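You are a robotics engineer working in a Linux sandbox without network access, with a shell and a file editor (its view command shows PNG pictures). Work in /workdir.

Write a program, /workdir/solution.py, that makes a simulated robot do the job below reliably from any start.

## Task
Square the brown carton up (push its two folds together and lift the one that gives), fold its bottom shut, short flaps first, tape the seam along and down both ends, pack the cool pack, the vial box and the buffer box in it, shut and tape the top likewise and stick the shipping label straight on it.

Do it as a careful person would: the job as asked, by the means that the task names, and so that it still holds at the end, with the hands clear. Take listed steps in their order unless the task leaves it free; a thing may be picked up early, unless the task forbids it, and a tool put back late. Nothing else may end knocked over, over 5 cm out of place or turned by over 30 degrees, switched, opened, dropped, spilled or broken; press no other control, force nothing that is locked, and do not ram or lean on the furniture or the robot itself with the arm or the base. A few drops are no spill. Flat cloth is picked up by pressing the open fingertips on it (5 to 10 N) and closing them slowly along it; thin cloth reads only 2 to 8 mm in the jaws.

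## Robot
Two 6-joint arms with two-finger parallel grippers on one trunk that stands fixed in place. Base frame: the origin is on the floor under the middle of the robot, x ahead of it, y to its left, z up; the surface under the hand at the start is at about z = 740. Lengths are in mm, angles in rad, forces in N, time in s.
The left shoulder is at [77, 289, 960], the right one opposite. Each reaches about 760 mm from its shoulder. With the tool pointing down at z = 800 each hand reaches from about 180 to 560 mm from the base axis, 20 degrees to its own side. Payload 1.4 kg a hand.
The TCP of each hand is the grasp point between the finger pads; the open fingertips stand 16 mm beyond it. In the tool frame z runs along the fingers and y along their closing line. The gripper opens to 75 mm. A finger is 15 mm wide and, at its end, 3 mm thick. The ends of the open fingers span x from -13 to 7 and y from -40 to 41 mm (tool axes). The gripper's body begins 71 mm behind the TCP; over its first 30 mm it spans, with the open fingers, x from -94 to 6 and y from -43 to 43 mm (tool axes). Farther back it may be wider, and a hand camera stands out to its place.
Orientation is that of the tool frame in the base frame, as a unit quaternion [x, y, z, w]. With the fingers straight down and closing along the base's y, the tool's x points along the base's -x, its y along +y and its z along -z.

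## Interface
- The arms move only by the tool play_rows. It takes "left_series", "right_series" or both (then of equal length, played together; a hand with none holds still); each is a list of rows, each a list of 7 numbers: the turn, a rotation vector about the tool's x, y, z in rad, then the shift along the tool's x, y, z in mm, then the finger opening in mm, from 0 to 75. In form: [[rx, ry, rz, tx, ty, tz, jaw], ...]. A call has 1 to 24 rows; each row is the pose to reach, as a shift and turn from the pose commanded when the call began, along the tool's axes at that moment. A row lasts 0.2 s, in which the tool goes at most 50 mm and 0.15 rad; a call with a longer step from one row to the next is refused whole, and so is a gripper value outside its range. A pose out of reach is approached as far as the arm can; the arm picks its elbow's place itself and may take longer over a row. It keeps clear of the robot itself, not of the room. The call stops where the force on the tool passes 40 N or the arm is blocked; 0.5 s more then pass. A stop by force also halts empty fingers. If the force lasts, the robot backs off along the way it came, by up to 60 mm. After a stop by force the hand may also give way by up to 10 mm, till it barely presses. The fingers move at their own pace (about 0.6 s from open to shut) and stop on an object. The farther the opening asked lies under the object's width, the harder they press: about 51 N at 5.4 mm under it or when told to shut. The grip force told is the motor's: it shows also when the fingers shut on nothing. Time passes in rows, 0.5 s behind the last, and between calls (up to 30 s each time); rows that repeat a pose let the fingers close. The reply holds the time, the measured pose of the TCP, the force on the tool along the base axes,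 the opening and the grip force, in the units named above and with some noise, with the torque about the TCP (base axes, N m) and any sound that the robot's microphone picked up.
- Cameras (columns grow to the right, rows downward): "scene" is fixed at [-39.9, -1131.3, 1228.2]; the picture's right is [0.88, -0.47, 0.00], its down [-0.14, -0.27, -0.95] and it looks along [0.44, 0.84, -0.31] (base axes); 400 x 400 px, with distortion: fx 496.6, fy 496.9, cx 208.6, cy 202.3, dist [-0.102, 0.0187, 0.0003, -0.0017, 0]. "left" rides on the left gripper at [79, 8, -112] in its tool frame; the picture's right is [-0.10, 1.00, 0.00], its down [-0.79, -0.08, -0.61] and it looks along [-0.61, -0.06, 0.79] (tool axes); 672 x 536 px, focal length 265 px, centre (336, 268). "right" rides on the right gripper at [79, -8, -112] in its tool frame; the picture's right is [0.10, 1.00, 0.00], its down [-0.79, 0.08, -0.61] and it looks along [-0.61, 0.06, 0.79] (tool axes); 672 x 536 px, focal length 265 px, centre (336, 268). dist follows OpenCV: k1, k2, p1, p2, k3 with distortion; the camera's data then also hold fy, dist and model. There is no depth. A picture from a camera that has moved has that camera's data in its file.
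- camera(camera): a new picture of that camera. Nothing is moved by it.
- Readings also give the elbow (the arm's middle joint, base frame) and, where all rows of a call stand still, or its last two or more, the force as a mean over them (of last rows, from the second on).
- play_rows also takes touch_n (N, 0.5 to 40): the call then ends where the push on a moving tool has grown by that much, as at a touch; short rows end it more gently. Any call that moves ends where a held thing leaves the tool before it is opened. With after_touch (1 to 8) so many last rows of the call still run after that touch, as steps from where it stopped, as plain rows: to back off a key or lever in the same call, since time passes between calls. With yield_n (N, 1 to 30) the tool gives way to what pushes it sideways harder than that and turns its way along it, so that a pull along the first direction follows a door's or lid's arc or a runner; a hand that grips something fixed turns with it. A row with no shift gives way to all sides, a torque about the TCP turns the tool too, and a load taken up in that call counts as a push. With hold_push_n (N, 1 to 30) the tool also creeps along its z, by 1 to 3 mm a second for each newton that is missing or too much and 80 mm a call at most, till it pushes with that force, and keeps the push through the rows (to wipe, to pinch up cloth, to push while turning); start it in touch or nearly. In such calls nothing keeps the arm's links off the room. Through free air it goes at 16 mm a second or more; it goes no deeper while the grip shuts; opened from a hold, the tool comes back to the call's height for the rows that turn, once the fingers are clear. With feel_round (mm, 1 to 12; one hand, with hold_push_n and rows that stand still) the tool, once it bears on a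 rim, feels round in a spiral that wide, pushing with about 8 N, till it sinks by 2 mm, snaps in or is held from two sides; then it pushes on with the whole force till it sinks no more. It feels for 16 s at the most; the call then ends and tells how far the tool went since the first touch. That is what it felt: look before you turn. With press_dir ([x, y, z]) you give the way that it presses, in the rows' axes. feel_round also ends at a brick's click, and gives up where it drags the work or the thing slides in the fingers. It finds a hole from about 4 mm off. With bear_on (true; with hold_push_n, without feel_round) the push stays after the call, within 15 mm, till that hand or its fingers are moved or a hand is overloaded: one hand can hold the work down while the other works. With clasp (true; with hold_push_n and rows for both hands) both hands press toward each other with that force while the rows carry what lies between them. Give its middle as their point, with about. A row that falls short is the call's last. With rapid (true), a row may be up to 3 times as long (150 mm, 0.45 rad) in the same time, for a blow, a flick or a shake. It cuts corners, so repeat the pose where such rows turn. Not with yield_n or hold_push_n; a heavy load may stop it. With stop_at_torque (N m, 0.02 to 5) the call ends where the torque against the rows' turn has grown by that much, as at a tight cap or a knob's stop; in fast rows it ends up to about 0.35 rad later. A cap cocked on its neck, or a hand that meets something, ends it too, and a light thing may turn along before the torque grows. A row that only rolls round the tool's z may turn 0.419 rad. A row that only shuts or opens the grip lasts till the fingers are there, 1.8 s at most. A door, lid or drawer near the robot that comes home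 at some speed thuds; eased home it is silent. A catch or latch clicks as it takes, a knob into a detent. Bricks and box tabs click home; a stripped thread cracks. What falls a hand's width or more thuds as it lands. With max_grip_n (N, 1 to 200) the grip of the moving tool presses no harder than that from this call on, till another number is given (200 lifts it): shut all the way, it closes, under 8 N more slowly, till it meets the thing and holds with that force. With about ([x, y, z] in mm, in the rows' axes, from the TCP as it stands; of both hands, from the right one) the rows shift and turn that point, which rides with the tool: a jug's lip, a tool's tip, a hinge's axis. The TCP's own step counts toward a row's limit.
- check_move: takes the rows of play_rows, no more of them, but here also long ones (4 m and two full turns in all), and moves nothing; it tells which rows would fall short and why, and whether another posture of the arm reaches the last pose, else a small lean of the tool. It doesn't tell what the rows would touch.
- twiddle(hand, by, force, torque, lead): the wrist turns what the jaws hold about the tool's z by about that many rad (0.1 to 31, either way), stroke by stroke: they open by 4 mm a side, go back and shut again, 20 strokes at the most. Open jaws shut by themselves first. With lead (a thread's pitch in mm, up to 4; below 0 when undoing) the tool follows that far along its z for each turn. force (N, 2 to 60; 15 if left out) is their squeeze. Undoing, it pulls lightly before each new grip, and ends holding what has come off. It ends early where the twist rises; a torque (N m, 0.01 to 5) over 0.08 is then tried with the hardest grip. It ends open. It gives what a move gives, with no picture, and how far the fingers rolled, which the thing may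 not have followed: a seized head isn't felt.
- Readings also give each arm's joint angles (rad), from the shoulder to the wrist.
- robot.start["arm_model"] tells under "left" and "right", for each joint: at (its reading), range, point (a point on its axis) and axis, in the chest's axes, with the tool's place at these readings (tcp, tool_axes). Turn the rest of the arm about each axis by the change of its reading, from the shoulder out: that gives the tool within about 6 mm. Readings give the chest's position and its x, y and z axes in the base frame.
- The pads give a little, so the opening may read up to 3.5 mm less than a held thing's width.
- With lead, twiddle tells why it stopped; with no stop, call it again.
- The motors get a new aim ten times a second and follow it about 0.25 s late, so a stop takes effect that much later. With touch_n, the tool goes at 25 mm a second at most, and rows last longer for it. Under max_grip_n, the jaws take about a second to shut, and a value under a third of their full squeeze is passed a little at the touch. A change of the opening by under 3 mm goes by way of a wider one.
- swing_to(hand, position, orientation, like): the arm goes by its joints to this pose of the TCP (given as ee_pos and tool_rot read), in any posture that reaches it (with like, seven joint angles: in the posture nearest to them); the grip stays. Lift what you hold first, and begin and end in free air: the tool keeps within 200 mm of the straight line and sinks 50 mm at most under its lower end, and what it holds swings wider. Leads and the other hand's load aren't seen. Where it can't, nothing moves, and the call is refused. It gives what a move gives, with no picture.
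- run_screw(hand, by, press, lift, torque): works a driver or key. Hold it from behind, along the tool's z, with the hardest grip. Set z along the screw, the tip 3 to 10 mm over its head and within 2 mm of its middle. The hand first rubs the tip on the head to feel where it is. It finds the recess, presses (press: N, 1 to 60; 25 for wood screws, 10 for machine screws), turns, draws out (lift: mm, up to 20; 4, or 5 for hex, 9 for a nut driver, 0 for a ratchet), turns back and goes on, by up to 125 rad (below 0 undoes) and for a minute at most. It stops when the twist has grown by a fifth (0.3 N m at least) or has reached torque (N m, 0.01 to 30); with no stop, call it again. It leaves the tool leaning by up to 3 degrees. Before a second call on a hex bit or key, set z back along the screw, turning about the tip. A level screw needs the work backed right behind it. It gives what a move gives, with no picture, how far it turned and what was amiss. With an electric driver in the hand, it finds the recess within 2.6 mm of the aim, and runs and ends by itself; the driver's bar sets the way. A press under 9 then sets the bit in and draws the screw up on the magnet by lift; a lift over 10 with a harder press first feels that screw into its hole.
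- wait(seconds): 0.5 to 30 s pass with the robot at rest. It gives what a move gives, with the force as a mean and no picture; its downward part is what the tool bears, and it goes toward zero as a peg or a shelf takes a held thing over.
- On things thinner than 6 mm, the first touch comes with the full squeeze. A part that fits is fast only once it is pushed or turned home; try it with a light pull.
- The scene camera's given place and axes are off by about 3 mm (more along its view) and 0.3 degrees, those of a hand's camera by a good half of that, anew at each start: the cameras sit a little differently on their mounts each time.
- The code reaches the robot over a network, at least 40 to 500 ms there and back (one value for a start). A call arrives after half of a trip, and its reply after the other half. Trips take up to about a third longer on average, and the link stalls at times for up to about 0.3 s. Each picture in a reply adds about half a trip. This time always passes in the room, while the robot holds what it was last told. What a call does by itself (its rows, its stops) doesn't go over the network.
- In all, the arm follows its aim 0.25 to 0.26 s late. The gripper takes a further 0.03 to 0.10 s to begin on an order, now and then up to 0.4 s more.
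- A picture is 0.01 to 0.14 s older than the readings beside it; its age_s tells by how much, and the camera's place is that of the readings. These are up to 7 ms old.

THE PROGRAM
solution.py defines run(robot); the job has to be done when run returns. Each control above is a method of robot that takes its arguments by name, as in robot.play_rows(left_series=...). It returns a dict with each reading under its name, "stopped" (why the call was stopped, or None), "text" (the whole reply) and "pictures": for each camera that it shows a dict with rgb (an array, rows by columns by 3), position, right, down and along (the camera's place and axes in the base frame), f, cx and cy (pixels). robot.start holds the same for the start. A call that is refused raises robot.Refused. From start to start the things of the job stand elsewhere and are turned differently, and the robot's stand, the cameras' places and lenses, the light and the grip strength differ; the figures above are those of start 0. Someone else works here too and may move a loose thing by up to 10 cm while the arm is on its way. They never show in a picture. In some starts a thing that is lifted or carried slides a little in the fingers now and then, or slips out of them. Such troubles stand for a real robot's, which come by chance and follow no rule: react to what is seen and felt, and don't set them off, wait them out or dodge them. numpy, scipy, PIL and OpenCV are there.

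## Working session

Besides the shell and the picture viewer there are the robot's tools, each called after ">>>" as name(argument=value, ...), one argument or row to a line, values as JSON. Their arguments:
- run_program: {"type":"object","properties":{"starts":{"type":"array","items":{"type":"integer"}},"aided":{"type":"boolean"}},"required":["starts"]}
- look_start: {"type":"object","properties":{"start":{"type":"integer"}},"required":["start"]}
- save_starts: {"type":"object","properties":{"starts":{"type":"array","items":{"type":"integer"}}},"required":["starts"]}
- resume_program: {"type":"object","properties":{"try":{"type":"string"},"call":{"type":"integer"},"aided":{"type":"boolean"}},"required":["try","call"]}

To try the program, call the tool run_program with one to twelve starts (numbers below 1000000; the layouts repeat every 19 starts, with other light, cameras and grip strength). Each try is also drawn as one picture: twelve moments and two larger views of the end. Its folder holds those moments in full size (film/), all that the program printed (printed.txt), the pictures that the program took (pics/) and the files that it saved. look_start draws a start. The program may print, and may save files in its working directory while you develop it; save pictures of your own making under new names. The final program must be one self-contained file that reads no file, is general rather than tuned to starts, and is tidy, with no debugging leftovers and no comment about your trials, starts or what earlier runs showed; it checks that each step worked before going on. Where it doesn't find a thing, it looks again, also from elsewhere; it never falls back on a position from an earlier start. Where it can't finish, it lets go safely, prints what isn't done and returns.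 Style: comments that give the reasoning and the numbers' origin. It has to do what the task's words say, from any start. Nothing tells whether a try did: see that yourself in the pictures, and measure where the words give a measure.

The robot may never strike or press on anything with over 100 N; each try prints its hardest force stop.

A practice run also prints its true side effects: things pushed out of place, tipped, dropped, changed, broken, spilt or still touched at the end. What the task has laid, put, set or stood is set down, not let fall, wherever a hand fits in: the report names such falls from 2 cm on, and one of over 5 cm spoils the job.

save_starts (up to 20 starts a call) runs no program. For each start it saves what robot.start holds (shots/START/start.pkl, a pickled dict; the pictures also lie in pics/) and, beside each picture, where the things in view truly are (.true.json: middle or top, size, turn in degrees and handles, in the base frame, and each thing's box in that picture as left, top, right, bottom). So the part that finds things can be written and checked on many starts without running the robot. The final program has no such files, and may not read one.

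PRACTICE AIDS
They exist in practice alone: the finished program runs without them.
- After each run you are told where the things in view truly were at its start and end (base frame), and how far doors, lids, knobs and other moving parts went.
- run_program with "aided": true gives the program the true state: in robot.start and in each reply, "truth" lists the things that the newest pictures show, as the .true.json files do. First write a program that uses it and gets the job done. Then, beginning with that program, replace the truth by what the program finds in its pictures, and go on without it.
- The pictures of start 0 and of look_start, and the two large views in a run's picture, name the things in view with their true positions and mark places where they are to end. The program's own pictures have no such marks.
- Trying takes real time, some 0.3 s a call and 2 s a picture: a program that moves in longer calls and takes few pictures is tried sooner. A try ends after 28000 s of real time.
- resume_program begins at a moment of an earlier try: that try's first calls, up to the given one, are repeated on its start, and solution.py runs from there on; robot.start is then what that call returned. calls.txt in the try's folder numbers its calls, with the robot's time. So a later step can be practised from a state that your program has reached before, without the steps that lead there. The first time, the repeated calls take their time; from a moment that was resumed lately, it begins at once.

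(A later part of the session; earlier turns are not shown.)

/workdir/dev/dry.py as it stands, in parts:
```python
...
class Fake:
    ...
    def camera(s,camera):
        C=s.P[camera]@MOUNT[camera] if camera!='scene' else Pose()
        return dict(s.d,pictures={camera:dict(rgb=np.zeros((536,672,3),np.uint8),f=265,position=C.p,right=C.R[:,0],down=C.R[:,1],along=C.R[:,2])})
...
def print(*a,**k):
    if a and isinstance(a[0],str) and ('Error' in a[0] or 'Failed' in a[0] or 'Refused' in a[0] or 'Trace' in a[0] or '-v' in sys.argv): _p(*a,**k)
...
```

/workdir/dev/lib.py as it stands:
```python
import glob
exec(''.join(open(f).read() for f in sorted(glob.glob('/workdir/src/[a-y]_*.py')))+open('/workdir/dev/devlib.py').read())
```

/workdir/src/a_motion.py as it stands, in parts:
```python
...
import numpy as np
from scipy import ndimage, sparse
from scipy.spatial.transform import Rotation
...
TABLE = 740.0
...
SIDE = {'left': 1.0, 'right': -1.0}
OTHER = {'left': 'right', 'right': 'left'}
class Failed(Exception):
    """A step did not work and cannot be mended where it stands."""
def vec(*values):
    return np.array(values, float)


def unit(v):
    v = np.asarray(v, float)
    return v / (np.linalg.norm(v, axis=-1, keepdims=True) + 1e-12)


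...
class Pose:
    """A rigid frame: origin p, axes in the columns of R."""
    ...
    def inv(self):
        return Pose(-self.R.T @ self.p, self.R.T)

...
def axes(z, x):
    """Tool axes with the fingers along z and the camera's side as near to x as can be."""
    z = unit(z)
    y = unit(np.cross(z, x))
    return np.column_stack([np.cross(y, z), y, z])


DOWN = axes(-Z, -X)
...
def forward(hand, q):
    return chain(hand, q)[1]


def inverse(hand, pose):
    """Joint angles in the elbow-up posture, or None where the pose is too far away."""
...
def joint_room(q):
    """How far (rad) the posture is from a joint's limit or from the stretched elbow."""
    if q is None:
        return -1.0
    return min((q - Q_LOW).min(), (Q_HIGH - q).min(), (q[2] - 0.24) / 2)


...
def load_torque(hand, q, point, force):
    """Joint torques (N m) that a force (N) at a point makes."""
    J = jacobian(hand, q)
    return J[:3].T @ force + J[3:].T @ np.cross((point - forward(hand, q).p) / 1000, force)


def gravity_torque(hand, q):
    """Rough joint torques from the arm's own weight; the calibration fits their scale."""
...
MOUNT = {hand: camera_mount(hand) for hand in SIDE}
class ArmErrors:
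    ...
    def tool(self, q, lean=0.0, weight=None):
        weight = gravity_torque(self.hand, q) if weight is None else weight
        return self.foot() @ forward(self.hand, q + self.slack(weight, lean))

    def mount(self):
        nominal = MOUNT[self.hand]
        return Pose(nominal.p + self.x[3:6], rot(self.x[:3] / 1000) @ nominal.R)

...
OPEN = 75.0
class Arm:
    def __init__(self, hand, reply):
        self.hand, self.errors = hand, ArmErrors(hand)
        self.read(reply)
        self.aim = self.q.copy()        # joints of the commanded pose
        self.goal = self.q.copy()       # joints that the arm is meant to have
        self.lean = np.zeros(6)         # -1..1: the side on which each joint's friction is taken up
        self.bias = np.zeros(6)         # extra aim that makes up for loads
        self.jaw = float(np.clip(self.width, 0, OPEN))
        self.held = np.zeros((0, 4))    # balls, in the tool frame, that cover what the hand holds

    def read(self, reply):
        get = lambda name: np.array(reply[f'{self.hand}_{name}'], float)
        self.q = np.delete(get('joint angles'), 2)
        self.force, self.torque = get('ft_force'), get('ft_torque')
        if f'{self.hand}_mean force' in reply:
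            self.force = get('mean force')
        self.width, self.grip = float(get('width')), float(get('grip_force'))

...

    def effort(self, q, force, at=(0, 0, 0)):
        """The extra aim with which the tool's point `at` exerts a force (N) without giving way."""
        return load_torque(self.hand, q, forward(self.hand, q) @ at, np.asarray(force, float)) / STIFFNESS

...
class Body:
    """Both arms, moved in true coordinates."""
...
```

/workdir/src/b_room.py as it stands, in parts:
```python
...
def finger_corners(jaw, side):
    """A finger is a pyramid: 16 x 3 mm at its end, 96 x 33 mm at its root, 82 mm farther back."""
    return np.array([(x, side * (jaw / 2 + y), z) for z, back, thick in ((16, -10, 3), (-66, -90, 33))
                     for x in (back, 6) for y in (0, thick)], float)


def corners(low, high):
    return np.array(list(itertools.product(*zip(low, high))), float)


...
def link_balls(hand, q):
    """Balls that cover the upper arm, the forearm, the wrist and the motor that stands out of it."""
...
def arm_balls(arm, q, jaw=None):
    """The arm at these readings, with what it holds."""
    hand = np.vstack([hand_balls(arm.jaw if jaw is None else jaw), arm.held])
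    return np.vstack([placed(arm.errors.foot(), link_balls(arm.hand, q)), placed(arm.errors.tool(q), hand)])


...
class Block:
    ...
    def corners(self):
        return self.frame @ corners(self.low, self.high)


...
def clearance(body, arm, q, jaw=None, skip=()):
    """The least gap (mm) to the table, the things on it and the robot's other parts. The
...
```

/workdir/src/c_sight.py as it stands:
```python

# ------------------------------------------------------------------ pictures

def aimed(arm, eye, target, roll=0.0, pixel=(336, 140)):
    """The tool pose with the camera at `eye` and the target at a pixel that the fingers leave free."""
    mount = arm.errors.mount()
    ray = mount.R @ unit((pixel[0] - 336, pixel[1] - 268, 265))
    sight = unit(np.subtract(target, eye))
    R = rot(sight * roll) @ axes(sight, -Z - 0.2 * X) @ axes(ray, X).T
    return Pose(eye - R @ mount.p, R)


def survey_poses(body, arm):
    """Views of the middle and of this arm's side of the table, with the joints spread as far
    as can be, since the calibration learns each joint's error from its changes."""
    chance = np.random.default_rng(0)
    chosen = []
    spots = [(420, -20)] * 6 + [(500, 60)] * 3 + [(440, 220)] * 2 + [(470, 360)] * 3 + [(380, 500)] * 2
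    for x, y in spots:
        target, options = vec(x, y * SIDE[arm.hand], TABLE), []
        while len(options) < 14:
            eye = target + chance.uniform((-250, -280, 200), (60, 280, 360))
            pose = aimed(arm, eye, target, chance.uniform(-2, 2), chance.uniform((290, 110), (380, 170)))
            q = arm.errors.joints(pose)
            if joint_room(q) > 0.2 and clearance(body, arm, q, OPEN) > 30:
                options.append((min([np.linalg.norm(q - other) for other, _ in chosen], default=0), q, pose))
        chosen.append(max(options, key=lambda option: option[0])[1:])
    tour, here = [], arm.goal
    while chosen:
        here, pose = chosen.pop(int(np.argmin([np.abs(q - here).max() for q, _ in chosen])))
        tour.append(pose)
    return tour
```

>>> run_program(
  starts=[1,6,9,14,18,11],
  aided=true,
)

```text
start 1: the program ran to its end; ended at 148 s after 68 calls; force stops 0; side effects: none; picture: runs/068_start1/film.png
truly, at the start (base frame, mm): brown carton middle [388.0, -58.0, 742.0], turned -71.0 degrees; cool pack middle [566.0, 289.0, 752.0], turned 1.0 degrees; brown carton inside top [345.0, -72.0, 818.0], turned -71.0 degrees; vial box middle [351.0, 140.0, 760.0], turned -13.0 degrees; buffer box middle [521.0, 178.0, 758.0], turned -118.0 degrees; shipping label middle [612.0, -324.0, 815.0], turned -90.0 degrees; brown carton front bottom flap middle [304.0, -87.0, 742.0], turned to 0.0 degrees (shut 90.0, open 0.0); brown carton left bottom flap middle [296.0, -52.0, 748.0], turned to 0.0 degrees (shut 90.0, open 0.0); brown carton back bottom flap middle [352.0, -228.0, 751.0], turned to 0.0 degrees (shut 90.0, open 0.0); brown carton left wall middle [376.0, -25.0, 748.0], turned to 2.0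 degrees (shut 90.0, open 0.0); brown carton right bottom flap middle [367.0, -260.0, 744.0], turned to -0.0 degrees (shut 90.0, open 0.0); brown carton back wall middle [436.0, -200.0, 751.0], turned to 178.0 degrees (shut 90.0, open 0.0); brown carton right wall middle [448.0, -233.0, 744.0], turned to 2.0 degrees (shut 90.0, open 0.0); brown carton left top flap middle [456.0, 3.0, 748.0], turned to 0.0 degrees (shut 90.0, open 0.0); brown carton front top flap middle [472.0, -29.0, 742.0], turned to 0.0 degrees (shut 90.0, open 0.0); brown carton back top flap middle [520.0, -171.0, 751.0], turned to 0.0 degrees (shut 90.0, open 0.0)
truly, at the end (base frame, mm): brown carton middle [388.0, -58.0, 742.0], turned -71.0 degrees; cool pack middle [566.0, 289.0, 752.0], turned 1.0 degrees; brown carton inside top [345.0, -72.0, 818.0], turned -71.0 degrees; vial box middle [351.0, 140.0, 760.0], turned -13.0 degrees; buffer box middle [521.0, 178.0, 758.0], turned -118.0 degrees; shipping label middle [612.0, -324.0, 815.0], turned -90.0 degrees; brown carton right bottom flap middle [367.0, -260.0, 744.0], turned to -0.0 degrees (shut 90.0, open 0.0); brown carton back bottom flap middle [352.0, -228.0, 751.0], turned to 0.0 degrees (shut 90.0, open 0.0); red tape gun middle [540.0, -479.0, 769.0], turned -13.0 degrees; brown carton right wall middle [448.0, -233.0, 744.0], turned to 2.0 degrees (shut 90.0, open 0.0); brown carton back wall middle [436.0, -200.0, 751.0], turned to 178.0 degrees (shut 90.0, open 0.0); brown carton right top flap middle [528.0, -205.0, 744.0], turned to -0.0 degrees (shut 90.0, open 0.0); label feeder middle [638.0, -324.0, 777.0], turned -90.0 degrees; brown carton back top flap middle [520.0, -171.0, 751.0], turned to 0.0 degrees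 (shut 90.0, open 0.0); brown carton front bottom flap middle [304.0, -87.0, 742.0], turned to 0.0 degrees (shut 90.0, open 0.0); brown carton left wall middle [376.0, -25.0, 748.0], turned to 2.0 degrees (shut 90.0, open 0.0)
truly, parts that move: brown carton front bottom flap turns from 90 (shut) to 0 (open) degrees: 0 at the start, 0 to 0 on the way, 0 at the end; brown carton left bottom flap turns from 90 (shut) to 0 (open) degrees: 0 at the start, 0 to 0 on the way, 0 at the end; brown carton back bottom flap turns from 90 (shut) to 0 (open) degrees: 0 at the start, 0 to 0 on the way, 0 at the end; brown carton left wall turns from 90 (shut) to 0 (open) degrees: 2 at the start, 2 to 2 on the way, 2 at the end; brown carton right bottom flap turns from 90 (shut) to 0 (open) degrees: -0 at the start, -0 to -0 on the way, -0 at the end; brown carton back wall turns from 90 (shut) to 0 (open) degrees: 178 at the start, 178 to 178 on the way, 178 at the end; brown carton right wall turns from 90 (shut) to 0 (open) degrees: 2 at the start, 2 to 2 on the way, 2 at the end; brown carton left top flap turns from 90 (shut) to 0 (open) degrees: 0 at the start, 0 to 0 on the way, 0 at the end
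!! 67 left hand out of reach, approached as far as the arm can row 14 (row 14: the arm would meet the robot's body; short by 5.0 mm and 0.14 rad)
Failed('the left arm was stopped on its way: left hand out of reach, approached as far as the arm can')
real 223.96464657783508
last call 68

start 6: the program ran to its end; ended at 127 s after 68 calls; force stops 0; side effects: none; picture: runs/068_start6/film.png
truly, at the start (base frame, mm): brown carton middle [365.0, -142.0, 742.0], turned -105.0 degrees; cool pack middle [276.0, 215.0, 752.0], turned 59.0 degrees; brown carton inside top [321.0, -131.0, 818.0], turned -105.0 degrees; vial box middle [282.0, 71.0, 760.0], turned 60.0 degrees; buffer box middle [427.0, 134.0, 758.0], turned 61.0 degrees; shipping label middle [538.0, -436.0, 815.0], turned -101.0 degrees; brown carton back wall middle [327.0, -288.0, 751.0], turned to 178.0 degrees (shut 90.0, open 0.0); brown carton back bottom flap middle [241.0, -265.0, 751.0], turned to 0.0 degrees (shut 90.0, open 0.0); brown carton left wall middle [373.0, -108.0, 748.0], turned to 2.0 degrees (shut 90.0, open 0.0); brown carton front bottom flap middle [279.0, -120.0, 742.0], turned to 0.0 degrees (shut 90.0, open 0.0); brown carton back top flap middle [413.0, -310.0, 751.0], turned to 0.0 degrees (shut 90.0, open 0.0); brown carton left bottom flap middle [291.0, -87.0, 748.0], turned to 0.0 degrees (shut 90.0, open 0.0); brown carton front top flap middle [451.0, -165.0, 742.0], turned to 0.0 degrees (shut 90.0, open 0.0); brown carton left top flap middle [456.0, -130.0, 748.0], turned to 0.0 degrees (shut 90.0, open 0.0); leaflet middle [640.0, -85.0, 873.0], turned -98.0 degrees; red tape gun middle [337.0, -520.0, 769.0], turned 0.0 degrees
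truly, at the end (base frame, mm): brown carton middle [365.0, -142.0, 742.0], turned -105.0 degrees; cool pack middle [276.0, 215.0, 752.0], turned 59.0 degrees; brown carton inside top [321.0, -131.0, 818.0], turned -105.0 degrees; vial box middle [282.0, 71.0, 760.0], turned 60.0 degrees; buffer box middle [427.0, 134.0, 758.0], turned 61.0 degrees; shipping label middle [538.0, -436.0, 815.0], turned -101.0 degrees; red tape gun middle [337.0, -520.0, 769.0], turned 0.0 degrees; brown carton right top flap middle [400.0, -343.0, 744.0], turned to -0.0 degrees (shut 90.0, open 0.0); brown carton back wall middle [327.0, -288.0, 751.0], turned to 178.0 degrees (shut 90.0, open 0.0); brown carton back top flap middle [413.0, -310.0, 751.0], turned to 0.0 degrees (shut 90.0, open 0.0); brown carton back bottom flap middle [241.0, -265.0, 751.0], turned to 0.0 degrees (shut 90.0, open 0.0); label feeder middle [563.0, -441.0, 777.0], turned -101.0 degrees; brown carton front top flap middle [451.0, -165.0, 742.0], turned to 0.0 degrees (shut 90.0, open 0.0); brown carton front bottom flap middle [279.0, -120.0, 742.0], turned to 0.0 degrees (shut 90.0, open 0.0); brown carton left wall middle [373.0, -108.0, 748.0], turned to 2.0 degrees (shut 90.0, open 0.0); brown carton left top flap middle [456.0, -130.0, 748.0], turned to 0.0 degrees (shut 90.0, open 0.0)
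truly, parts that move: brown carton back wall turns from 90 (shut) to 0 (open) degrees: 178 at the start, 178 to 178 on the way, 178 at the end; brown carton back bottom flap turns from 90 (shut) to 0 (open) degrees: 0 at the start, 0 to 0 on the way, 0 at the end; brown carton left wall turns from 90 (shut) to 0 (open) degrees: 2 at the start, 2 to 2 on the way, 2 at the end; brown carton front bottom flap turns from 90 (shut) to 0 (open) degrees: 0 at the start, 0 to 0 on the way, 0 at the end; brown carton back top flap turns from 90 (shut) to 0 (open) degrees: 0 at the start, 0 to 0 on the way, 0 at the end; brown carton left bottom flap turns from 90 (shut) to 0 (open) degrees: 0 at the start, 0 to 0 on the way, 0 at the end; brown carton front top flap turns from 90 (shut) to 0 (open) degrees: 0 at the start, 0 to 0 on the way, 0 at the end; brown carton left top flap turns from 90 (shut) to 0 (open) degrees: 0 at the start, 0 to 0 on the way, 0 at the end
!! 67 left hand out of reach, approached as far as the arm can row 14 (row 14: the arm would meet the robot's body; short by 5.0 mm and 0.14 rad)
Failed('the left arm was stopped on its way: left hand out of reach, approached as far as the arm can')
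real 199.6338677406311
last call 68

start 9: the program ran to its end; ended at 66 s after 35 calls; force stops 0; side effects: none; picture: runs/068_start9/film.png
truly, at the start (base frame, mm): brown carton middle [383.0, -23.0, 742.0], turned -117.0 degrees; cool pack middle [440.0, 337.0, 752.0], turned -68.0 degrees; brown carton inside top [343.0, -3.0, 818.0], turned -117.0 degrees; vial box middle [306.0, 315.0, 760.0], turned -119.0 degrees; buffer box middle [402.0, 186.0, 758.0], turned -163.0 degrees; shipping label middle [600.0, -295.0, 815.0], turned -101.0 degrees; red tape gun middle [383.0, -373.0, 769.0], turned 5.0 degrees; brown carton left bottom flap middle [323.0, 47.0, 748.0], turned to 0.0 degrees (shut 90.0, open 0.0); brown carton front bottom flap middle [304.0, 17.0, 742.0], turned to 0.0 degrees (shut 90.0, open 0.0); brown carton left wall middle [399.0, 8.0, 748.0], turned to 2.0 degrees (shut 90.0, open 0.0); brown carton right top flap middle [374.0, -227.0, 744.0], turned to -0.0 degrees (shut 90.0, open 0.0); brown carton right wall middle [299.0, -188.0, 744.0], turned to 2.0 degrees (shut 90.0, open 0.0); brown carton back top flap middle [394.0, -197.0, 751.0], turned to 0.0 degrees (shut 90.0, open 0.0); brown carton left top flap middle [475.0, -31.0, 748.0], turned to 0.0 degrees (shut 90.0, open 0.0); brown carton back wall middle [315.0, -157.0, 751.0], turned to 178.0 degrees (shut 90.0, open 0.0); brown carton back bottom flap middle [236.0, -116.0, 751.0], turned to 0.0 degrees (shut 90.0, open 0.0)
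truly, at the end (base frame, mm): brown carton middle [383.0, -23.0, 742.0], turned -117.0 degrees; cool pack middle [440.0, 337.0, 752.0], turned -68.0 degrees; brown carton inside top [343.0, -3.0, 818.0], turned -117.0 degrees; vial box middle [306.0, 315.0, 760.0], turned -119.0 degrees; buffer box middle [402.0, 186.0, 758.0], turned -163.0 degrees; shipping label middle [600.0, -295.0, 815.0], turned -101.0 degrees; red tape gun middle [383.0, -373.0, 769.0], turned 5.0 degrees; brown carton right wall middle [299.0, -188.0, 744.0], turned to 2.0 degrees (shut 90.0, open 0.0); brown carton right top flap middle [374.0, -227.0, 744.0], turned to -0.0 degrees (shut 90.0, open 0.0); brown carton back wall middle [315.0, -157.0, 751.0], turned to 178.0 degrees (shut 90.0, open 0.0); brown carton back top flap middle [394.0, -197.0, 751.0], turned to 0.0 degrees (shut 90.0, open 0.0); brown carton back bottom flap middle [236.0, -116.0, 751.0], turned to 0.0 degrees (shut 90.0, open 0.0); brown carton front top flap middle [462.0, -64.0, 742.0], turned to 0.0 degrees (shut 90.0, open 0.0); brown carton front bottom flap middle [304.0, 17.0, 742.0], turned to 0.0 degrees (shut 90.0, open 0.0); label feeder middle [625.0, -300.0, 777.0], turned -101.0 degrees; brown carton left wall middle [399.0, 8.0, 748.0], turned to 2.0 degrees (shut 90.0, open 0.0)
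truly, parts that move: brown carton left bottom flap turns from 90 (shut) to 0 (open) degrees: 0 at the start, 0 to 0 on the way, 0 at the end; brown carton front bottom flap turns from 90 (shut) to 0 (open) degrees: 0 at the start, 0 to 0 on the way, 0 at the end; brown carton left wall turns from 90 (shut) to 0 (open) degrees: 2 at the start, 2 to 2 on the way, 2 at the end; brown carton right top flap turns from 90 (shut) to 0 (open) degrees: -0 at the start, -0 to -0 on the way, -0 at the end; brown carton right wall turns from 90 (shut) to 0 (open) degrees: 2 at the start, 2 to 2 on the way, 2 at the end; brown carton back top flap turns from 90 (shut) to 0 (open) degrees: 0 at the start, 0 to 0 on the way, 0 at the end; brown carton left top flap turns from 90 (shut) to 0 (open) degrees: 0 at the start, 0 to 0 on the way, 0 at the end; brown carton back wall turns from 90 (shut) to 0 (open) degrees: 178 at the start, 178 to 178 on the way, 178 at the end
!! 34 right hand out of reach, approached as far as the arm can row 13 (row 13: the arm would meet the robot's body; short by 3.0 mm and 0.122 rad)
Failed('the right arm was stopped on its way: right hand out of reach, approached as far as the arm can')
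real 96.35375642776489
last call 35

start 14: the program ran to its end; ended at 142 s after 69 calls; force stops 0; side effects: none; picture: runs/068_start14/film.png
truly, at the start (base frame, mm): brown carton middle [445.0, 120.0, 742.0], turned -88.0 degrees; cool pack middle [386.0, 321.0, 752.0], turned -14.0 degrees; brown carton inside top [400.0, 118.0, 818.0], turned -88.0 degrees; vial box middle [267.0, 296.0, 760.0], turned 81.0 degrees; buffer box middle [544.0, 335.0, 758.0], turned 97.0 degrees; shipping label middle [493.0, -216.0, 815.0], turned -111.0 degrees; brown carton back bottom flap middle [361.0, -33.0, 751.0], turned to 0.0 degrees (shut 90.0, open 0.0); brown carton front bottom flap middle [356.0, 117.0, 742.0], turned to 0.0 degrees (shut 90.0, open 0.0); brown carton left bottom flap middle [359.0, 152.0, 748.0], turned to 0.0 degrees (shut 90.0, open 0.0); brown carton back wall middle [450.0, -30.0, 751.0], turned to 178.0 degrees (shut 90.0, open 0.0); brown carton left wall middle [444.0, 155.0, 748.0], turned to 2.0 degrees (shut 90.0, open 0.0); brown carton back top flap middle [539.0, -27.0, 751.0], turned to 0.0 degrees (shut 90.0, open 0.0); brown carton front top flap middle [534.0, 122.0, 742.0], turned to 0.0 degrees (shut 90.0, open 0.0); brown carton left top flap middle [529.0, 157.0, 748.0], turned to 0.0 degrees (shut 90.0, open 0.0); label feeder middle [517.0, -225.0, 777.0], turned -111.0 degrees
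truly, at the end (base frame, mm): brown carton middle [445.0, 120.0, 742.0], turned -88.0 degrees; cool pack middle [386.0, 321.0, 752.0], turned -14.0 degrees; brown carton inside top [400.0, 118.0, 818.0], turned -88.0 degrees; vial box middle [267.0, 296.0, 760.0], turned 81.0 degrees; buffer box middle [544.0, 335.0, 758.0], turned 97.0 degrees; shipping label middle [493.0, -216.0, 815.0], turned -111.0 degrees; red tape gun middle [446.0, -414.0, 769.0], turned -2.0 degrees; brown carton left bottom flap middle [359.0, 152.0, 748.0], turned to 0.0 degrees (shut 90.0, open 0.0); brown carton front bottom flap middle [356.0, 117.0, 742.0], turned to 0.0 degrees (shut 90.0, open 0.0); label feeder middle [517.0, -225.0, 777.0], turned -111.0 degrees; brown carton left wall middle [444.0, 155.0, 748.0], turned to 2.0 degrees (shut 90.0, open 0.0); rotor bucket middle [525.0, -700.0, 784.0], turned -95.0 degrees; brown carton left top flap middle [529.0, 157.0, 748.0], turned to 0.0 degrees (shut 90.0, open 0.0)
truly, parts that move: brown carton back bottom flap turns from 90 (shut) to 0 (open) degrees: 0 at the start, 0 to 0 on the way, 0 at the end; brown carton front bottom flap turns from 90 (shut) to 0 (open) degrees: 0 at the start, 0 to 0 on the way, 0 at the end; brown carton left bottom flap turns from 90 (shut) to 0 (open) degrees: 0 at the start, 0 to 0 on the way, 0 at the end; brown carton back wall turns from 90 (shut) to 0 (open) degrees: 178 at the start, 178 to 178 on the way, 178 at the end; brown carton left wall turns from 90 (shut) to 0 (open) degrees: 2 at the start, 2 to 2 on the way, 2 at the end; brown carton back top flap turns from 90 (shut) to 0 (open) degrees: 0 at the start, 0 to 0 on the way, 0 at the end; brown carton front top flap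 turns from 90 (shut) to 0 (open) degrees: 0 at the start, 0 to 0 on the way, 0 at the end; brown carton left top flap turns from 90 (shut) to 0 (open) degrees: 0 at the start, 0 to 0 on the way, 0 at the end
!! 68 left hand out of reach, approached as far as the arm can row 14 (row 14: the arm would meet the robot's body; short by 5.0 mm and 0.14 rad)
Failed('the left arm was stopped on its way: left hand out of reach, approached as far as the arm can')
real 219.88878750801086
last call 69

start 18: the program ran to its end; ended at 122 s after 68 calls; force stops 0; side effects: none; picture: runs/068_start18/film.png
truly, at the start (base frame, mm): cool pack middle [370.0, 245.0, 752.0], turned -133.0 degrees; brown carton inside top [424.0, -61.0, 818.0], turned 173.0 degrees; vial box middle [511.0, 230.0, 760.0], turned -157.0 degrees; buffer box middle [479.0, 85.0, 758.0], turned 167.0 degrees; shipping label middle [596.0, -311.0, 815.0], turned -57.0 degrees; brown carton back wall middle [270.0, -88.0, 751.0], turned to 178.0 degrees (shut 90.0, open 0.0); brown carton back top flap middle [260.0, -177.0, 751.0], turned to 0.0 degrees (shut 90.0, open 0.0); brown carton right top flap middle [226.0, -169.0, 744.0], turned to -0.0 degrees (shut 90.0, open 0.0); brown carton back bottom flap middle [281.0, 0.0, 751.0], turned to 0.0 degrees (shut 90.0, open 0.0); brown carton front top flap middle [409.0, -194.0, 742.0], turned to 0.0 degrees (shut 90.0, open 0.0); brown carton left wall middle [454.0, -110.0, 748.0], turned to 2.0 degrees (shut 90.0, open 0.0); brown carton right bottom flap middle [245.0, 0.0, 744.0], turned to -0.0 degrees (shut 90.0, open 0.0); brown carton left top flap middle [444.0, -194.0, 748.0], turned to 0.0 degrees (shut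 90.0, open 0.0); brown carton front bottom flap middle [429.0, -17.0, 742.0], turned to 0.0 degrees (shut 90.0, open 0.0); brown carton left bottom flap middle [464.0, -25.0, 748.0], turned to 0.0 degrees (shut 90.0, open 0.0); red tape gun middle [391.0, -361.0, 769.0], turned 4.0 degrees
truly, at the end (base frame, mm): cool pack middle [370.0, 245.0, 752.0], turned -133.0 degrees; brown carton inside top [424.0, -61.0, 818.0], turned 173.0 degrees; vial box middle [511.0, 230.0, 760.0], turned -157.0 degrees; buffer box middle [479.0, 85.0, 758.0], turned 167.0 degrees; shipping label middle [596.0, -311.0, 815.0], turned -57.0 degrees; red tape gun middle [391.0, -361.0, 769.0], turned 4.0 degrees; brown carton front top flap middle [409.0, -194.0, 742.0], turned to 0.0 degrees (shut 90.0, open 0.0); brown carton back top flap middle [260.0, -177.0, 751.0], turned to 0.0 degrees (shut 90.0, open 0.0); brown carton left top flap middle [444.0, -194.0, 748.0], turned to 0.0 degrees (shut 90.0, open 0.0); brown carton right top flap middle [226.0, -169.0, 744.0], turned to -0.0 degrees (shut 90.0, open 0.0); label feeder middle [618.0, -296.0, 777.0], turned -57.0 degrees; brown carton right bottom flap middle [245.0, 0.0, 744.0], turned to -0.0 degrees (shut 90.0, open 0.0); brown carton back bottom flap middle [281.0, 0.0, 751.0], turned to 0.0 degrees (shut 90.0, open 0.0); rotor bucket middle [525.0, -700.0, 784.0], turned -95.0 degrees; brown carton left wall middle [454.0, -110.0, 748.0], turned to 2.0 degrees (shut 90.0, open 0.0); brown carton back wall middle [270.0, -88.0, 751.0], turned to 178.0 degrees (shut 90.0, open 0.0)
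truly, parts that move: brown carton back wall turns from 90 (shut) to 0 (open) degrees: 178 at the start, 178 to 178 on the way, 178 at the end; brown carton back top flap turns from 90 (shut) to 0 (open) degrees: 0 at the start, 0 to 0 on the way, 0 at the end; brown carton right top flap turns from 90 (shut) to 0 (open) degrees: -0 at the start, -0 to -0 on the way, -0 at the end; brown carton back bottom flap turns from 90 (shut) to 0 (open) degrees: 0 at the start, 0 to 0 on the way, 0 at the end; brown carton front top flap turns from 90 (shut) to 0 (open) degrees: 0 at the start, 0 to 0 on the way, 0 at the end; brown carton left wall turns from 90 (shut) to 0 (open) degrees: 2 at the start, 2 to 2 on the way, 2 at the end; brown carton right bottom flap turns from 90 (shut) to 0 (open) degrees: -0 at the start, -0 to -0 on the way, -0 at the end; brown carton left top flap turns from 90 (shut) to 0 (open) degrees: 0 at the start, 0 to 0 on the way, 0 at the end
!! 67 left hand out of reach, approached as far as the arm can row 14 (row 14: the arm would meet the robot's body; short by 5.0 mm and 0.14 rad)
Failed('the left arm was stopped on its way: left hand out of reach, approached as far as the arm can')
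real 198.48996782302856
last call 68

start 11: the program ran to its end; ended at 132 s after 68 calls; force stops 0; side effects: none; picture: runs/068_start11/film.png
truly, at the start (base frame, mm): brown carton middle [326.0, 18.0, 742.0], turned -90.0 degrees; cool pack middle [325.0, 331.0, 752.0], turned 95.0 degrees; brown carton inside top [282.0, 18.0, 818.0], turned -90.0 degrees; vial box middle [238.0, 208.0, 760.0], turned -103.0 degrees; buffer box middle [509.0, -86.0, 758.0], turned -110.0 degrees; shipping label middle [546.0, -297.0, 815.0], turned -112.0 degrees; brown carton back wall middle [326.0, -131.0, 751.0], turned to 178.0 degrees (shut 90.0, open 0.0); brown carton back bottom flap middle [238.0, -132.0, 751.0], turned to 0.0 degrees (shut 90.0, open 0.0); brown carton left wall middle [326.0, 54.0, 748.0], turned to 2.0 degrees (shut 90.0, open 0.0); brown carton left bottom flap middle [241.0, 53.0, 748.0], turned to 0.0 degrees (shut 90.0, open 0.0); brown carton back top flap middle [415.0, -131.0, 751.0], turned to 0.0 degrees (shut 90.0, open 0.0); brown carton left top flap middle [411.0, 54.0, 748.0], turned to 0.0 degrees (shut 90.0, open 0.0); brown carton front bottom flap middle [237.0, 18.0, 742.0], turned to 0.0 degrees (shut 90.0, open 0.0); brown carton front top flap middle [415.0, 18.0, 742.0], turned to 0.0 degrees (shut 90.0, open 0.0); red tape gun middle [339.0, -401.0, 769.0], turned 5.0 degrees; label feeder middle [570.0, -307.0, 777.0], turned -112.0 degrees
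truly, at the end (base frame, mm): brown carton middle [326.0, 18.0, 742.0], turned -90.0 degrees; cool pack middle [325.0, 331.0, 752.0], turned 95.0 degrees; brown carton inside top [282.0, 18.0, 818.0], turned -90.0 degrees; vial box middle [238.0, 208.0, 760.0], turned -103.0 degrees; buffer box middle [509.0, -86.0, 758.0], turned -110.0 degrees; shipping label middle [546.0, -297.0, 815.0], turned -112.0 degrees; red tape gun middle [339.0, -401.0, 769.0], turned 5.0 degrees; label feeder middle [570.0, -307.0, 777.0], turned -112.0 degrees; brown carton left bottom flap middle [241.0, 53.0, 748.0], turned to 0.0 degrees (shut 90.0, open 0.0); brown carton right wall middle [326.0, -167.0, 744.0], turned to 2.0 degrees (shut 90.0, open 0.0); brown carton left wall middle [326.0, 54.0, 748.0], turned to 2.0 degrees (shut 90.0, open 0.0); brown carton right top flap middle [411.0, -167.0, 744.0], turned to -0.0 degrees (shut 90.0, open 0.0); rotor bucket middle [475.0, -700.0, 784.0], turned -95.0 degrees; brown carton back wall middle [326.0, -131.0, 751.0], turned to 178.0 degrees (shut 90.0, open 0.0); brown carton front bottom flap middle [237.0, 18.0, 742.0], turned to 0.0 degrees (shut 90.0, open 0.0); brown carton back top flap middle [415.0, -131.0, 751.0], turned to 0.0 degrees (shut 90.0, open 0.0)
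truly, parts that move: brown carton back wall turns from 90 (shut) to 0 (open) degrees: 178 at the start, 178 to 178 on the way, 178 at the end; brown carton back bottom flap turns from 90 (shut) to 0 (open) degrees: 0 at the start, 0 to 0 on the way, 0 at the end; brown carton left wall turns from 90 (shut) to 0 (open) degrees: 2 at the start, 2 to 2 on the way, 2 at the end; brown carton left bottom flap turns from 90 (shut) to 0 (open) degrees: 0 at the start, 0 to 0 on the way, 0 at the end; brown carton back top flap turns from 90 (shut) to 0 (open) degrees: 0 at the start, 0 to 0 on the way, 0 at the end; brown carton left top flap turns from 90 (shut) to 0 (open) degrees: 0 at the start, 0 to 0 on the way, 0 at the end; brown carton front bottom flap turns from 90 (shut) to 0 (open) degrees: 0 at the start, 0 to 0 on the way, 0 at the end; brown carton front top flap turns from 90 (shut) to 0 (open) degrees: 0 at the start, 0 to 0 on the way, 0 at the end
!! 67 left hand out of reach, approached as far as the arm can row 14 (row 14: the arm would meet the robot's body; short by 5.0 mm and 0.157 rad)
Refused('it found no way there; nothing moved')
real 210.68287897109985
last call 67
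```

```bash
ls /workdir/runs | tail -7
```

```text
067_start7
068_start1
068_start11
068_start14
068_start18
068_start6
068_start9
```

```bash
cd /workdir; python3 - <<'E'
s=open('src/c_sight.py').read()
s=s.replace("if joint_room(q) > 0.2 and clearance(body, arm, q, OPEN) > 30:","# With the upper arm leaning far back, the elbow would meet the robot's own body.\n            if joint_room(q) > 0.2 and q[1] > -0.6 and clearance(body, arm, q, OPEN) > 30:")
head='''

# ------------------------------------------------------------------ pictures

WIDE, HIGH = 672, 536
CENTRE = vec(WIDE - 1, HIGH - 1) / 2


class View:
    """A hand camera's picture. Its pose is worked out from the arm's readings anew each time,
    so that it gains from a later calibration."""

    def __init__(self, body, arm, picture):
        self.arm, self.rgb, self.f = arm, np.asarray(picture['rgb']), float(picture['f'])
        u, _, v = np.linalg.svd(np.column_stack([picture['right'], picture['down'], picture['along']]))
        self.q = inverse(arm.hand, Pose(picture['position'], u @ v) @ MOUNT[arm.hand].inv())
        self.lean, self.weight = arm.lean.copy(), gravity_torque(arm.hand, self.q) + arm.burden(self.q)
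        self.tones = {}
        self.update()
        self.hidden = self.robot_mask(body)

    def update(self):
        self.tool = self.arm.errors.tool(self.q, self.lean, self.weight)
        self.pose = self.tool @ self.arm.errors.mount()

    def project(self, points, pose=None):
        pose = pose or self.pose
        local = (points - pose.p) @ pose.R
        return local[..., :2] / np.maximum(local[..., 2:], 5) * self.f + CENTRE

    def depth(self, points):
        return (points - self.pose.p) @ self.pose.R[:, 2]

    def rays(self, pixels):
        return unit(np.c_[(pixels - CENTRE) / self.f, np.ones(len(pixels))])

    def robot_mask(self, body):
        mask = np.zeros((HIGH, WIDE), np.uint8)
        jaw = self.arm.width
        parts = [finger_corners(jaw, -1), finger_corners(jaw, 1), corners((-94, -47, -101), (8, 47, -66))]
        parts += [corners((-92, -jaw / 2 - 36, -78), (8, jaw / 2 + 36, -64)), corners((-80, -34, -160), (-6, 34, -100))]
        for part in parts:
            cv2.fillConvexPoly(mask, cv2.convexHull(self.project(self.tool @ part).astype(np.int32)), 1)
        other = body.arms[OTHER[self.arm.hand]]
        balls = np.vstack([arm_balls(other, other.q), link_balls(self.arm.hand, self.q)[:-5]])
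        balls = balls[self.depth(balls[:, :3]) > balls[:, 3] + 20]
        for ball, (u, v) in zip(balls, self.project(balls[:, :3])):
            size = self.f * max(ball[3], 14) * np.linalg.norm(ball[:3] - self.pose.p) / self.depth(ball[:3]) ** 2
            cv2.circle(mask, (int(u), int(v)), int(size), 1, -1)
        return cv2.dilate(mask, np.ones((9, 9))) > 0

    def sample(self, image, points):
        """The image's values where these points are, and whether each of them is in sight."""
        pixels = self.project(points).astype(np.float32)
        free = cv2.remap((~self.hidden).astype(np.uint8), pixels, None, cv2.INTER_NEAREST) > 0
        return cv2.remap(image, pixels, None, cv2.INTER_LINEAR), free & (self.depth(points) > 20)


def snap_view(body, arm):
    return View(body, arm, body.robot.camera(camera=arm.hand)['pictures'][arm.hand])

'''
s=s.replace('''

# ------------------------------------------------------------------ pictures
''',head)
open('src/c_sight.py','w').write(s)
s=open('src/a_motion.py').read()
s=s.replace("""in the tool frame, that cover what the hand holds
""","""in the tool frame, that cover what the hand holds
        self.load = (0.0, np.zeros(3))  # its weight (N) and the place of that in the tool frame
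""")
s=s.replace("""    def effort(self""","""    def burden(self, q):
        \"\"\"The joint torques from what the hand holds.\"\"\"
        return load_torque(self.hand, q, forward(self.hand, q) @ self.load[1], -self.load[0] * Z)

    def effort(self""")
open('src/a_motion.py','w').write(s)
E
cat > dev/data.py <<'E'
exec(open('/workdir/dev/lib.py').read())
from PIL import Image
class Stub:
    def __init__(s,start): s.start=start
def load(run):
    log=pickle.load(open(f'/workdir/runs/{run}/log.pkl','rb')); S=pickle.load(open(f'/workdir/runs/{run}/shots.pkl','rb'))
    files=[f for f in sorted(glob.glob(f'/workdir/runs/{run}/pics/*.png')) if '/000_' not in f]
    b=Body(Stub(log[0])); V=[]; T={}
    for d in log:
        for t in d.get('truth') or []: T[t['name']]=t
    for v,f in zip(S,files):
        a=b.arms[v['cam']]; a.lean=v['lean']; o=b.arms[OTHER[a.hand]]; o.q=v['other']; a.width=75
        V.append(View(b,a,dict(v['raw'],rgb=np.array(Image.open(f).convert('RGB')))))
    return b,V,T
def save(ims,cols,f='/workdir/tmp/m.png',scale=1):
    ims=list(ims); ims+= [np.zeros_like(ims[0])]*(-len(ims)%cols)
    W=np.vstack([np.hstack(ims[i:i+cols]) for i in range(0,len(ims),cols)])
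    Image.fromarray(cv2.resize(W.astype(np.uint8),None,fx=scale,fy=scale,interpolation=cv2.INTER_AREA)).save(f)
E
python3 - <<'E'
exec(open('/workdir/dev/data.py').read())
b,V,T=load('068_start14'); print(len(V))
def ov(v):
    im=v.rgb.copy(); c,_=cv2.findContours(v.hidden.astype(np.uint8),cv2.RETR_LIST,cv2.CHAIN_APPROX_NONE); cv2.drawContours(im,c,-1,(0,255,0),2); return im
save([ov(v) for v in V[0:31:4]],4,scale=.6)
E
```

```text
31
```

View /workdir/tmp/m.png

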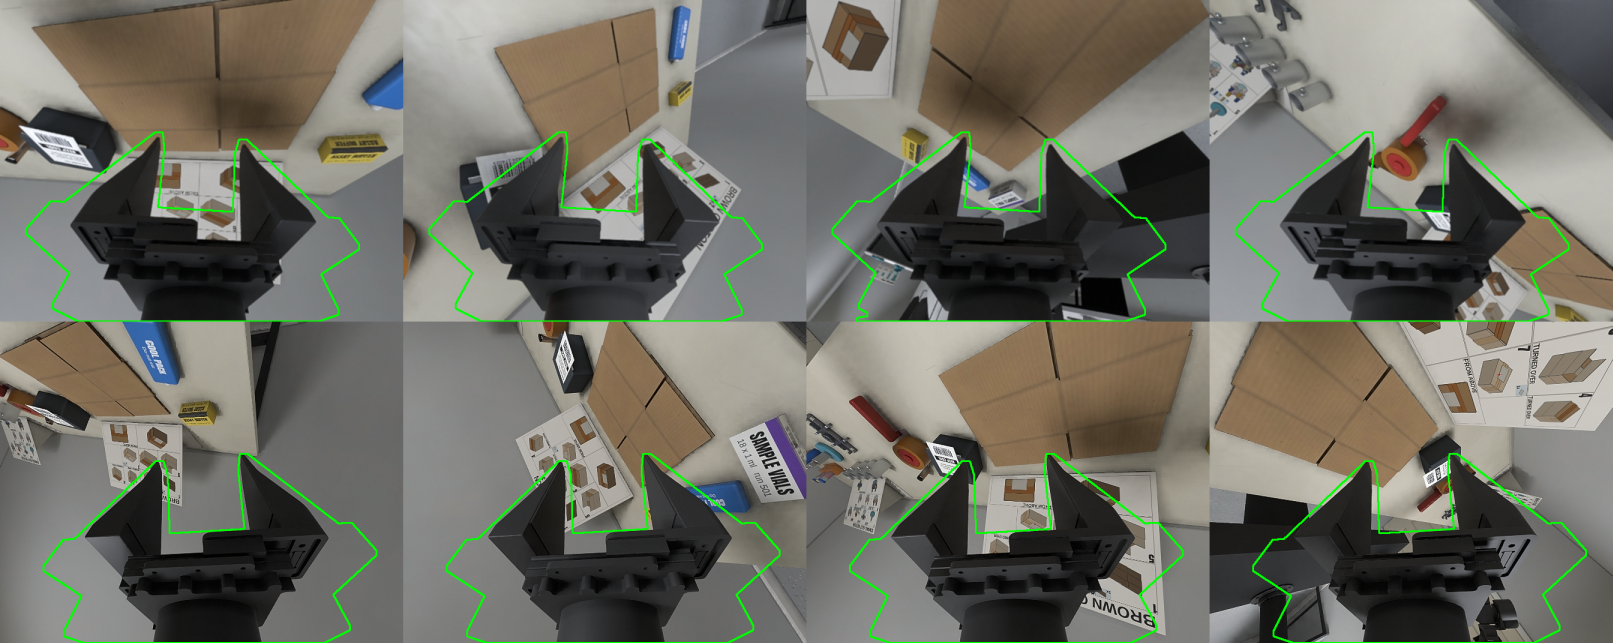

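```bash
cd /workdir; python3 - <<'E'
s=open('src/c_sight.py').read()
s=s.replace("corners((-94, -47, -101), (8, 47, -66))]","corners((-94, -45, -101), (3, 45, -72))]").replace("corners((-92, -jaw / 2 - 36, -78), (8, jaw / 2 + 36, -64))","corners((-92, -jaw / 2 - 26, -78), (0, jaw / 2 + 26, -68))")
open('src/c_sight.py','w').write(s)
E
cat > src/e_calibration.py <<'E'


# --------------------------------------------------------------- calibration
# The readings come from the motors, and the hands truly stand some degrees off them. The errors
# of both arms are fitted so that the rays to matching spots of any two pictures meet, and, once
# things of known size have been found on the table, so that their outlines fit too.

ERROR_MEAN = np.r_[np.zeros(7), -8, np.zeros(13), 4, 4, np.zeros(10), 1.5, 1.5, 3]
ERROR_SPREAD = np.r_[[3] * 3, [1.5] * 3, [12] * 3, [20] * 3, [12] * 3, [50] * 3, [2] * 3, [4] * 3, [2.5] * 12]


def match_spots(views):
    """For all pairs of views: the two views' numbers and the rays, in the cameras' axes."""
    sift = cv2.SIFT_create(1200, contrastThreshold=0.015)
    found = []
    for view in views:
        spots, codes = sift.detectAndCompute(cv2.cvtColor(view.rgb, cv2.COLOR_RGB2GRAY), (~view.hidden).astype(np.uint8))
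        if len(spots) < 10:
            found.append(None)
        else:   # OpenCV's doubled first octave shifts its spots by a quarter pixel.
            found.append((view.rays(np.array([spot.pt for spot in spots]) - 0.25),
                          np.sqrt(codes / codes.sum(axis=1, keepdims=True))))
    pairs = []
    for i, j in itertools.combinations([k for k in range(len(views)) if found[k]], 2):
        like = found[i][1] @ found[j][1].T
        best, two = like.argmax(axis=1), np.partition(like, -2, axis=1)[:, -2:]
        sure = (like.argmax(axis=0)[best] == np.arange(len(best))) & (1 - two[:, 1] < 0.6 * (1 - two[:, 0]))
        if sure.sum() >= 6:
            pairs.append(np.c_[np.tile((i, j), (sure.sum(), 1)), found[i][0][sure], found[j][0][best[sure]]])
    if not pairs:
        raise Failed('the hand cameras see nothing in common')
    return np.vstack(pairs)


def ray_misses(views, pairs):
    """By how many pixels each pair of rays misses, the derivatives of that by each view's turn
    (mrad) and shift (mm), and whether the rays meet in front of both cameras."""
    i, j = pairs[:, :2].astype(int).T
    places, turns = np.array([view.pose.p for view in views]), np.array([view.pose.R for view in views])
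    a, b = np.einsum('nij,nj->ni', turns[i], pairs[:, 2:5]), np.einsum('nij,nj->ni', turns[j], pairs[:, 5:])
    base = places[j] - places[i]
    across_a, across_b, normal = np.cross(base, a), np.cross(b, base), np.cross(a, b)
    scale = views[0].f / np.sqrt((across_a ** 2 + across_b ** 2).sum(axis=1) + 1e-9)
    volume = (base * normal).sum(axis=1)
    by_base = normal - base * (volume / (base * base).sum(axis=1))[:, None]
    slopes = np.c_[np.cross(a, across_b) / 1000, -by_base, np.cross(b, across_a) / 1000, by_base] * scale[:, None]
    columns = np.c_[6 * i[:, None] + np.arange(6), 6 * j[:, None] + np.arange(6)]
    matrix = sparse.csr_matrix((slopes.ravel(), columns.ravel(), np.arange(0, slopes.size + 1, 12)),
                               shape=(len(pairs), 6 * len(views)))
    ahead = ((across_a * normal).sum(axis=1) < 0) & ((across_b * normal).sum(axis=1) > 0)
    return volume * scale, matrix, ahead


def error_slopes(body, views):
    """The derivatives of each view's turn and shift by the errors of both arms."""
    slopes = np.zeros((len(views), 6, 2, 36))
    for side, arm in enumerate(body.arms.values()):
        for k in range(36):
            arm.errors.x[k] += 0.1
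            for i, view in enumerate(views):
                if view.arm is arm:
                    pose = arm.errors.tool(view.q, view.lean, view.weight) @ arm.errors.mount()
                    turn = pose.R @ view.pose.R.T
                    slopes[i, :, side, k] = 10 * np.r_[1000 * turn[(2, 0, 1), (1, 2, 0)], pose.p - view.pose.p]
            arm.errors.x[k] -= 0.1
    return slopes.reshape(6 * len(views), 72)


def calibrate(body, views, pairs, shapes=(), scales=(30, 15, 8, 4, 2, 1.5, 1, 1, 1)):
    """Refines the arms' errors and the shapes together, at ever finer scales (pixels).
    Returns the median miss of the rays."""
    arms, count = list(body.arms.values()), 6 * len(views)
    edges = np.cumsum([0] + [len(shape.x) for shape in shapes])
    total = edges[-1]
    for step, scale in enumerate(scales):
        if step % 3 == 0:
            chain_rule = linalg.block_diag(error_slopes(body, views), np.eye(total))
        normal, gradient = np.zeros((count + total,) * 2), np.zeros(count + total)
        miss, slopes, ahead = ray_misses(views, pairs)
        # Neighbouring spots and outline points share their errors, so each counts for less than one.
        weight = np.where(ahead | (scale > 3), 0.1, 0) / (1 + (miss / scale) ** 2)
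        normal[:count, :count] = (slopes.T @ slopes.multiply(weight[:, None])).toarray()
        gradient[:count] = slopes.T @ (weight * miss)
        for shape, first in zip(shapes, edges + count):
            for i, view in enumerate(views):
                off, by_shape, by_view, _ = outline_misses(view, shape, 2 * scale + 1.5)
                slopes, at = np.c_[by_view, by_shape], np.r_[6 * i + np.arange(6), first + np.arange(len(shape.x))]
                weight = 0.3 / (1 + (off / scale) ** 2)
                normal[np.ix_(at, at)] += slopes.T @ (slopes * weight[:, None])
                gradient[at] += slopes.T @ (weight * off)
        normal, gradient = chain_rule.T @ normal @ chain_rule, chain_rule.T @ gradient
        spread = np.concatenate([ERROR_SPREAD] * 2 + [shape.spread for shape in shapes])
        drift = np.r_[np.concatenate([arm.errors.x - ERROR_MEAN for arm in arms]), np.zeros(total)]
        # Pictures cannot tell a shift or turn of everything along the table. The hands are
        # within some millimetres of their readings on the whole, which settles that.
        for side, arm in enumerate(arms):
            at = slice(36 * side, 36 * side + 36)
            off, slopes = home_offset(arm)
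            normal[at, at] += slopes.T @ slopes / 16
            gradient[at] += slopes.T @ off / 16
        change = -np.linalg.solve(normal + np.diag(spread ** -2.0), gradient + drift / spread ** 2)
        for side, arm in enumerate(arms):
            arm.errors.x += change[36 * side:36 * side + 36]
        for shape, first in zip(shapes, edges + 72):
            shape.x += change[first:first + len(shape.x)]
        for view in views:
            view.update()
    return np.median(np.abs(miss))


def home_offset(arm):
    """True less read TCP in the middle of the arm's range, and its derivatives by the errors."""
    q = inverse(arm.hand, Pose((350, 150 * SIDE[arm.hand], 900), DOWN))
    here, slopes = arm.errors.tool(q).p, np.zeros((3, 36))
    for k in range(36):
        arm.errors.x[k] += 0.1
        slopes[:, k] = 10 * (arm.errors.tool(q).p - here)
        arm.errors.x[k] -= 0.1
    return here - forward(arm.hand, q).p, slopes
E
sed -i 's/from scipy import ndimage, sparse/from scipy import linalg, ndimage, sparse/' src/a_motion.py
cat >> dev/data.py <<'E'
def plan_grid(x0=120,x1=800,y0=-760,y1=700,s=2.,z=TABLE):
    A,B=np.meshgrid(np.arange(x1,x0,-s),np.arange(y1,y0,-s),indexing='ij'); return np.dstack([A,B,np.full_like(A,z)])
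def median_ortho(V,G):
    S=[]
    for v in V:
        im,ok=v.sample(v.rgb,G); im=im.astype(np.float32); im[~ok]=np.nan; S.append(im)
    import warnings; warnings.simplefilter('ignore')
    return np.nan_to_num(np.nanmedian(S,0))
E
cat > tmp/t1.py <<'E'
exec(open('/workdir/dev/data.py').read())
ims=[]
for n in (1,6,11,14,18):
    b,V,T=load(f'068_start{n}'); t=time.time(); P=match_spots(V); t1=time.time(); m=calibrate(b,V,P); print(n,len(P),'%.2f'%m,'%.1f %.1f'%(t1-t,time.time()-t1),[(h,home_offset(a)[0],a.errors.x[12:18]) for h,a in b.arms.items()])
    pickle.dump((P,{h:a.errors.x for h,a in b.arms.items()}),open(f'tmp/P_{n}.pkl','wb'))
    ims.append(median_ortho(V,plan_grid(z=745)))
save(ims,2)
E
python3 tmp/t1.py
```

```text
1 12982 6.81 5.7 1.8 [('left', array([-1. ,  0.3, -1.3]), array([ 2.3, -2.8,  0.1,  2.4, 25.1,  8.6])), ('right', array([1.3, 0.3, 1.5]), array([ -2. ,  -0.2,  -2.2, -42. , -56. ,  30.5]))]
6 6475 8.00 5.0 2.2 [('left', array([-0.3, -0.3,  0.2]), array([ -0.4,  -1. ,  -0.2, -14.4, -11.7, -63.8])), ('right', array([0.4, 0.3, 0. ]), array([ -2. ,  -0.3,   1.1,  10.3, -12.4,   7.8]))]
11 12244 2.94 6.7 2.4 [('left', array([ 0. , -0.5,  0.3]), array([  0.1,  -2.5,  -3.6, -55.1, -52. , -43.5])), ('right', array([ 0.6,  0.3, -0. ]), array([ -1. ,  -1.9,  -1.4, -27.6, -33.6,   6.2]))]
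14 10211 3.68 5.8 2.0 [('left', array([ 0.1, -0. ,  1.1]), array([  0.8,  -6.3,  -4.4, -84.9, -15.7, -18.9])), ('right', array([ 1. , -0.4, -0.9]), array([ -0.7,   3.9,  -0.8, -22. ,  29.9,  69.8]))]
18 9905 6.62 6.5 2.0 [('left', array([ 0.5,  1. , -2.1]), array([  3.8,  -6.1,  -1.9, -37.5,   9.4, -39.5])), ('right', array([-0.1, -0.9,  2.3]), array([ 3.2,  6.1, -1.1, -2.3, -4.3, 56.7]))]
```

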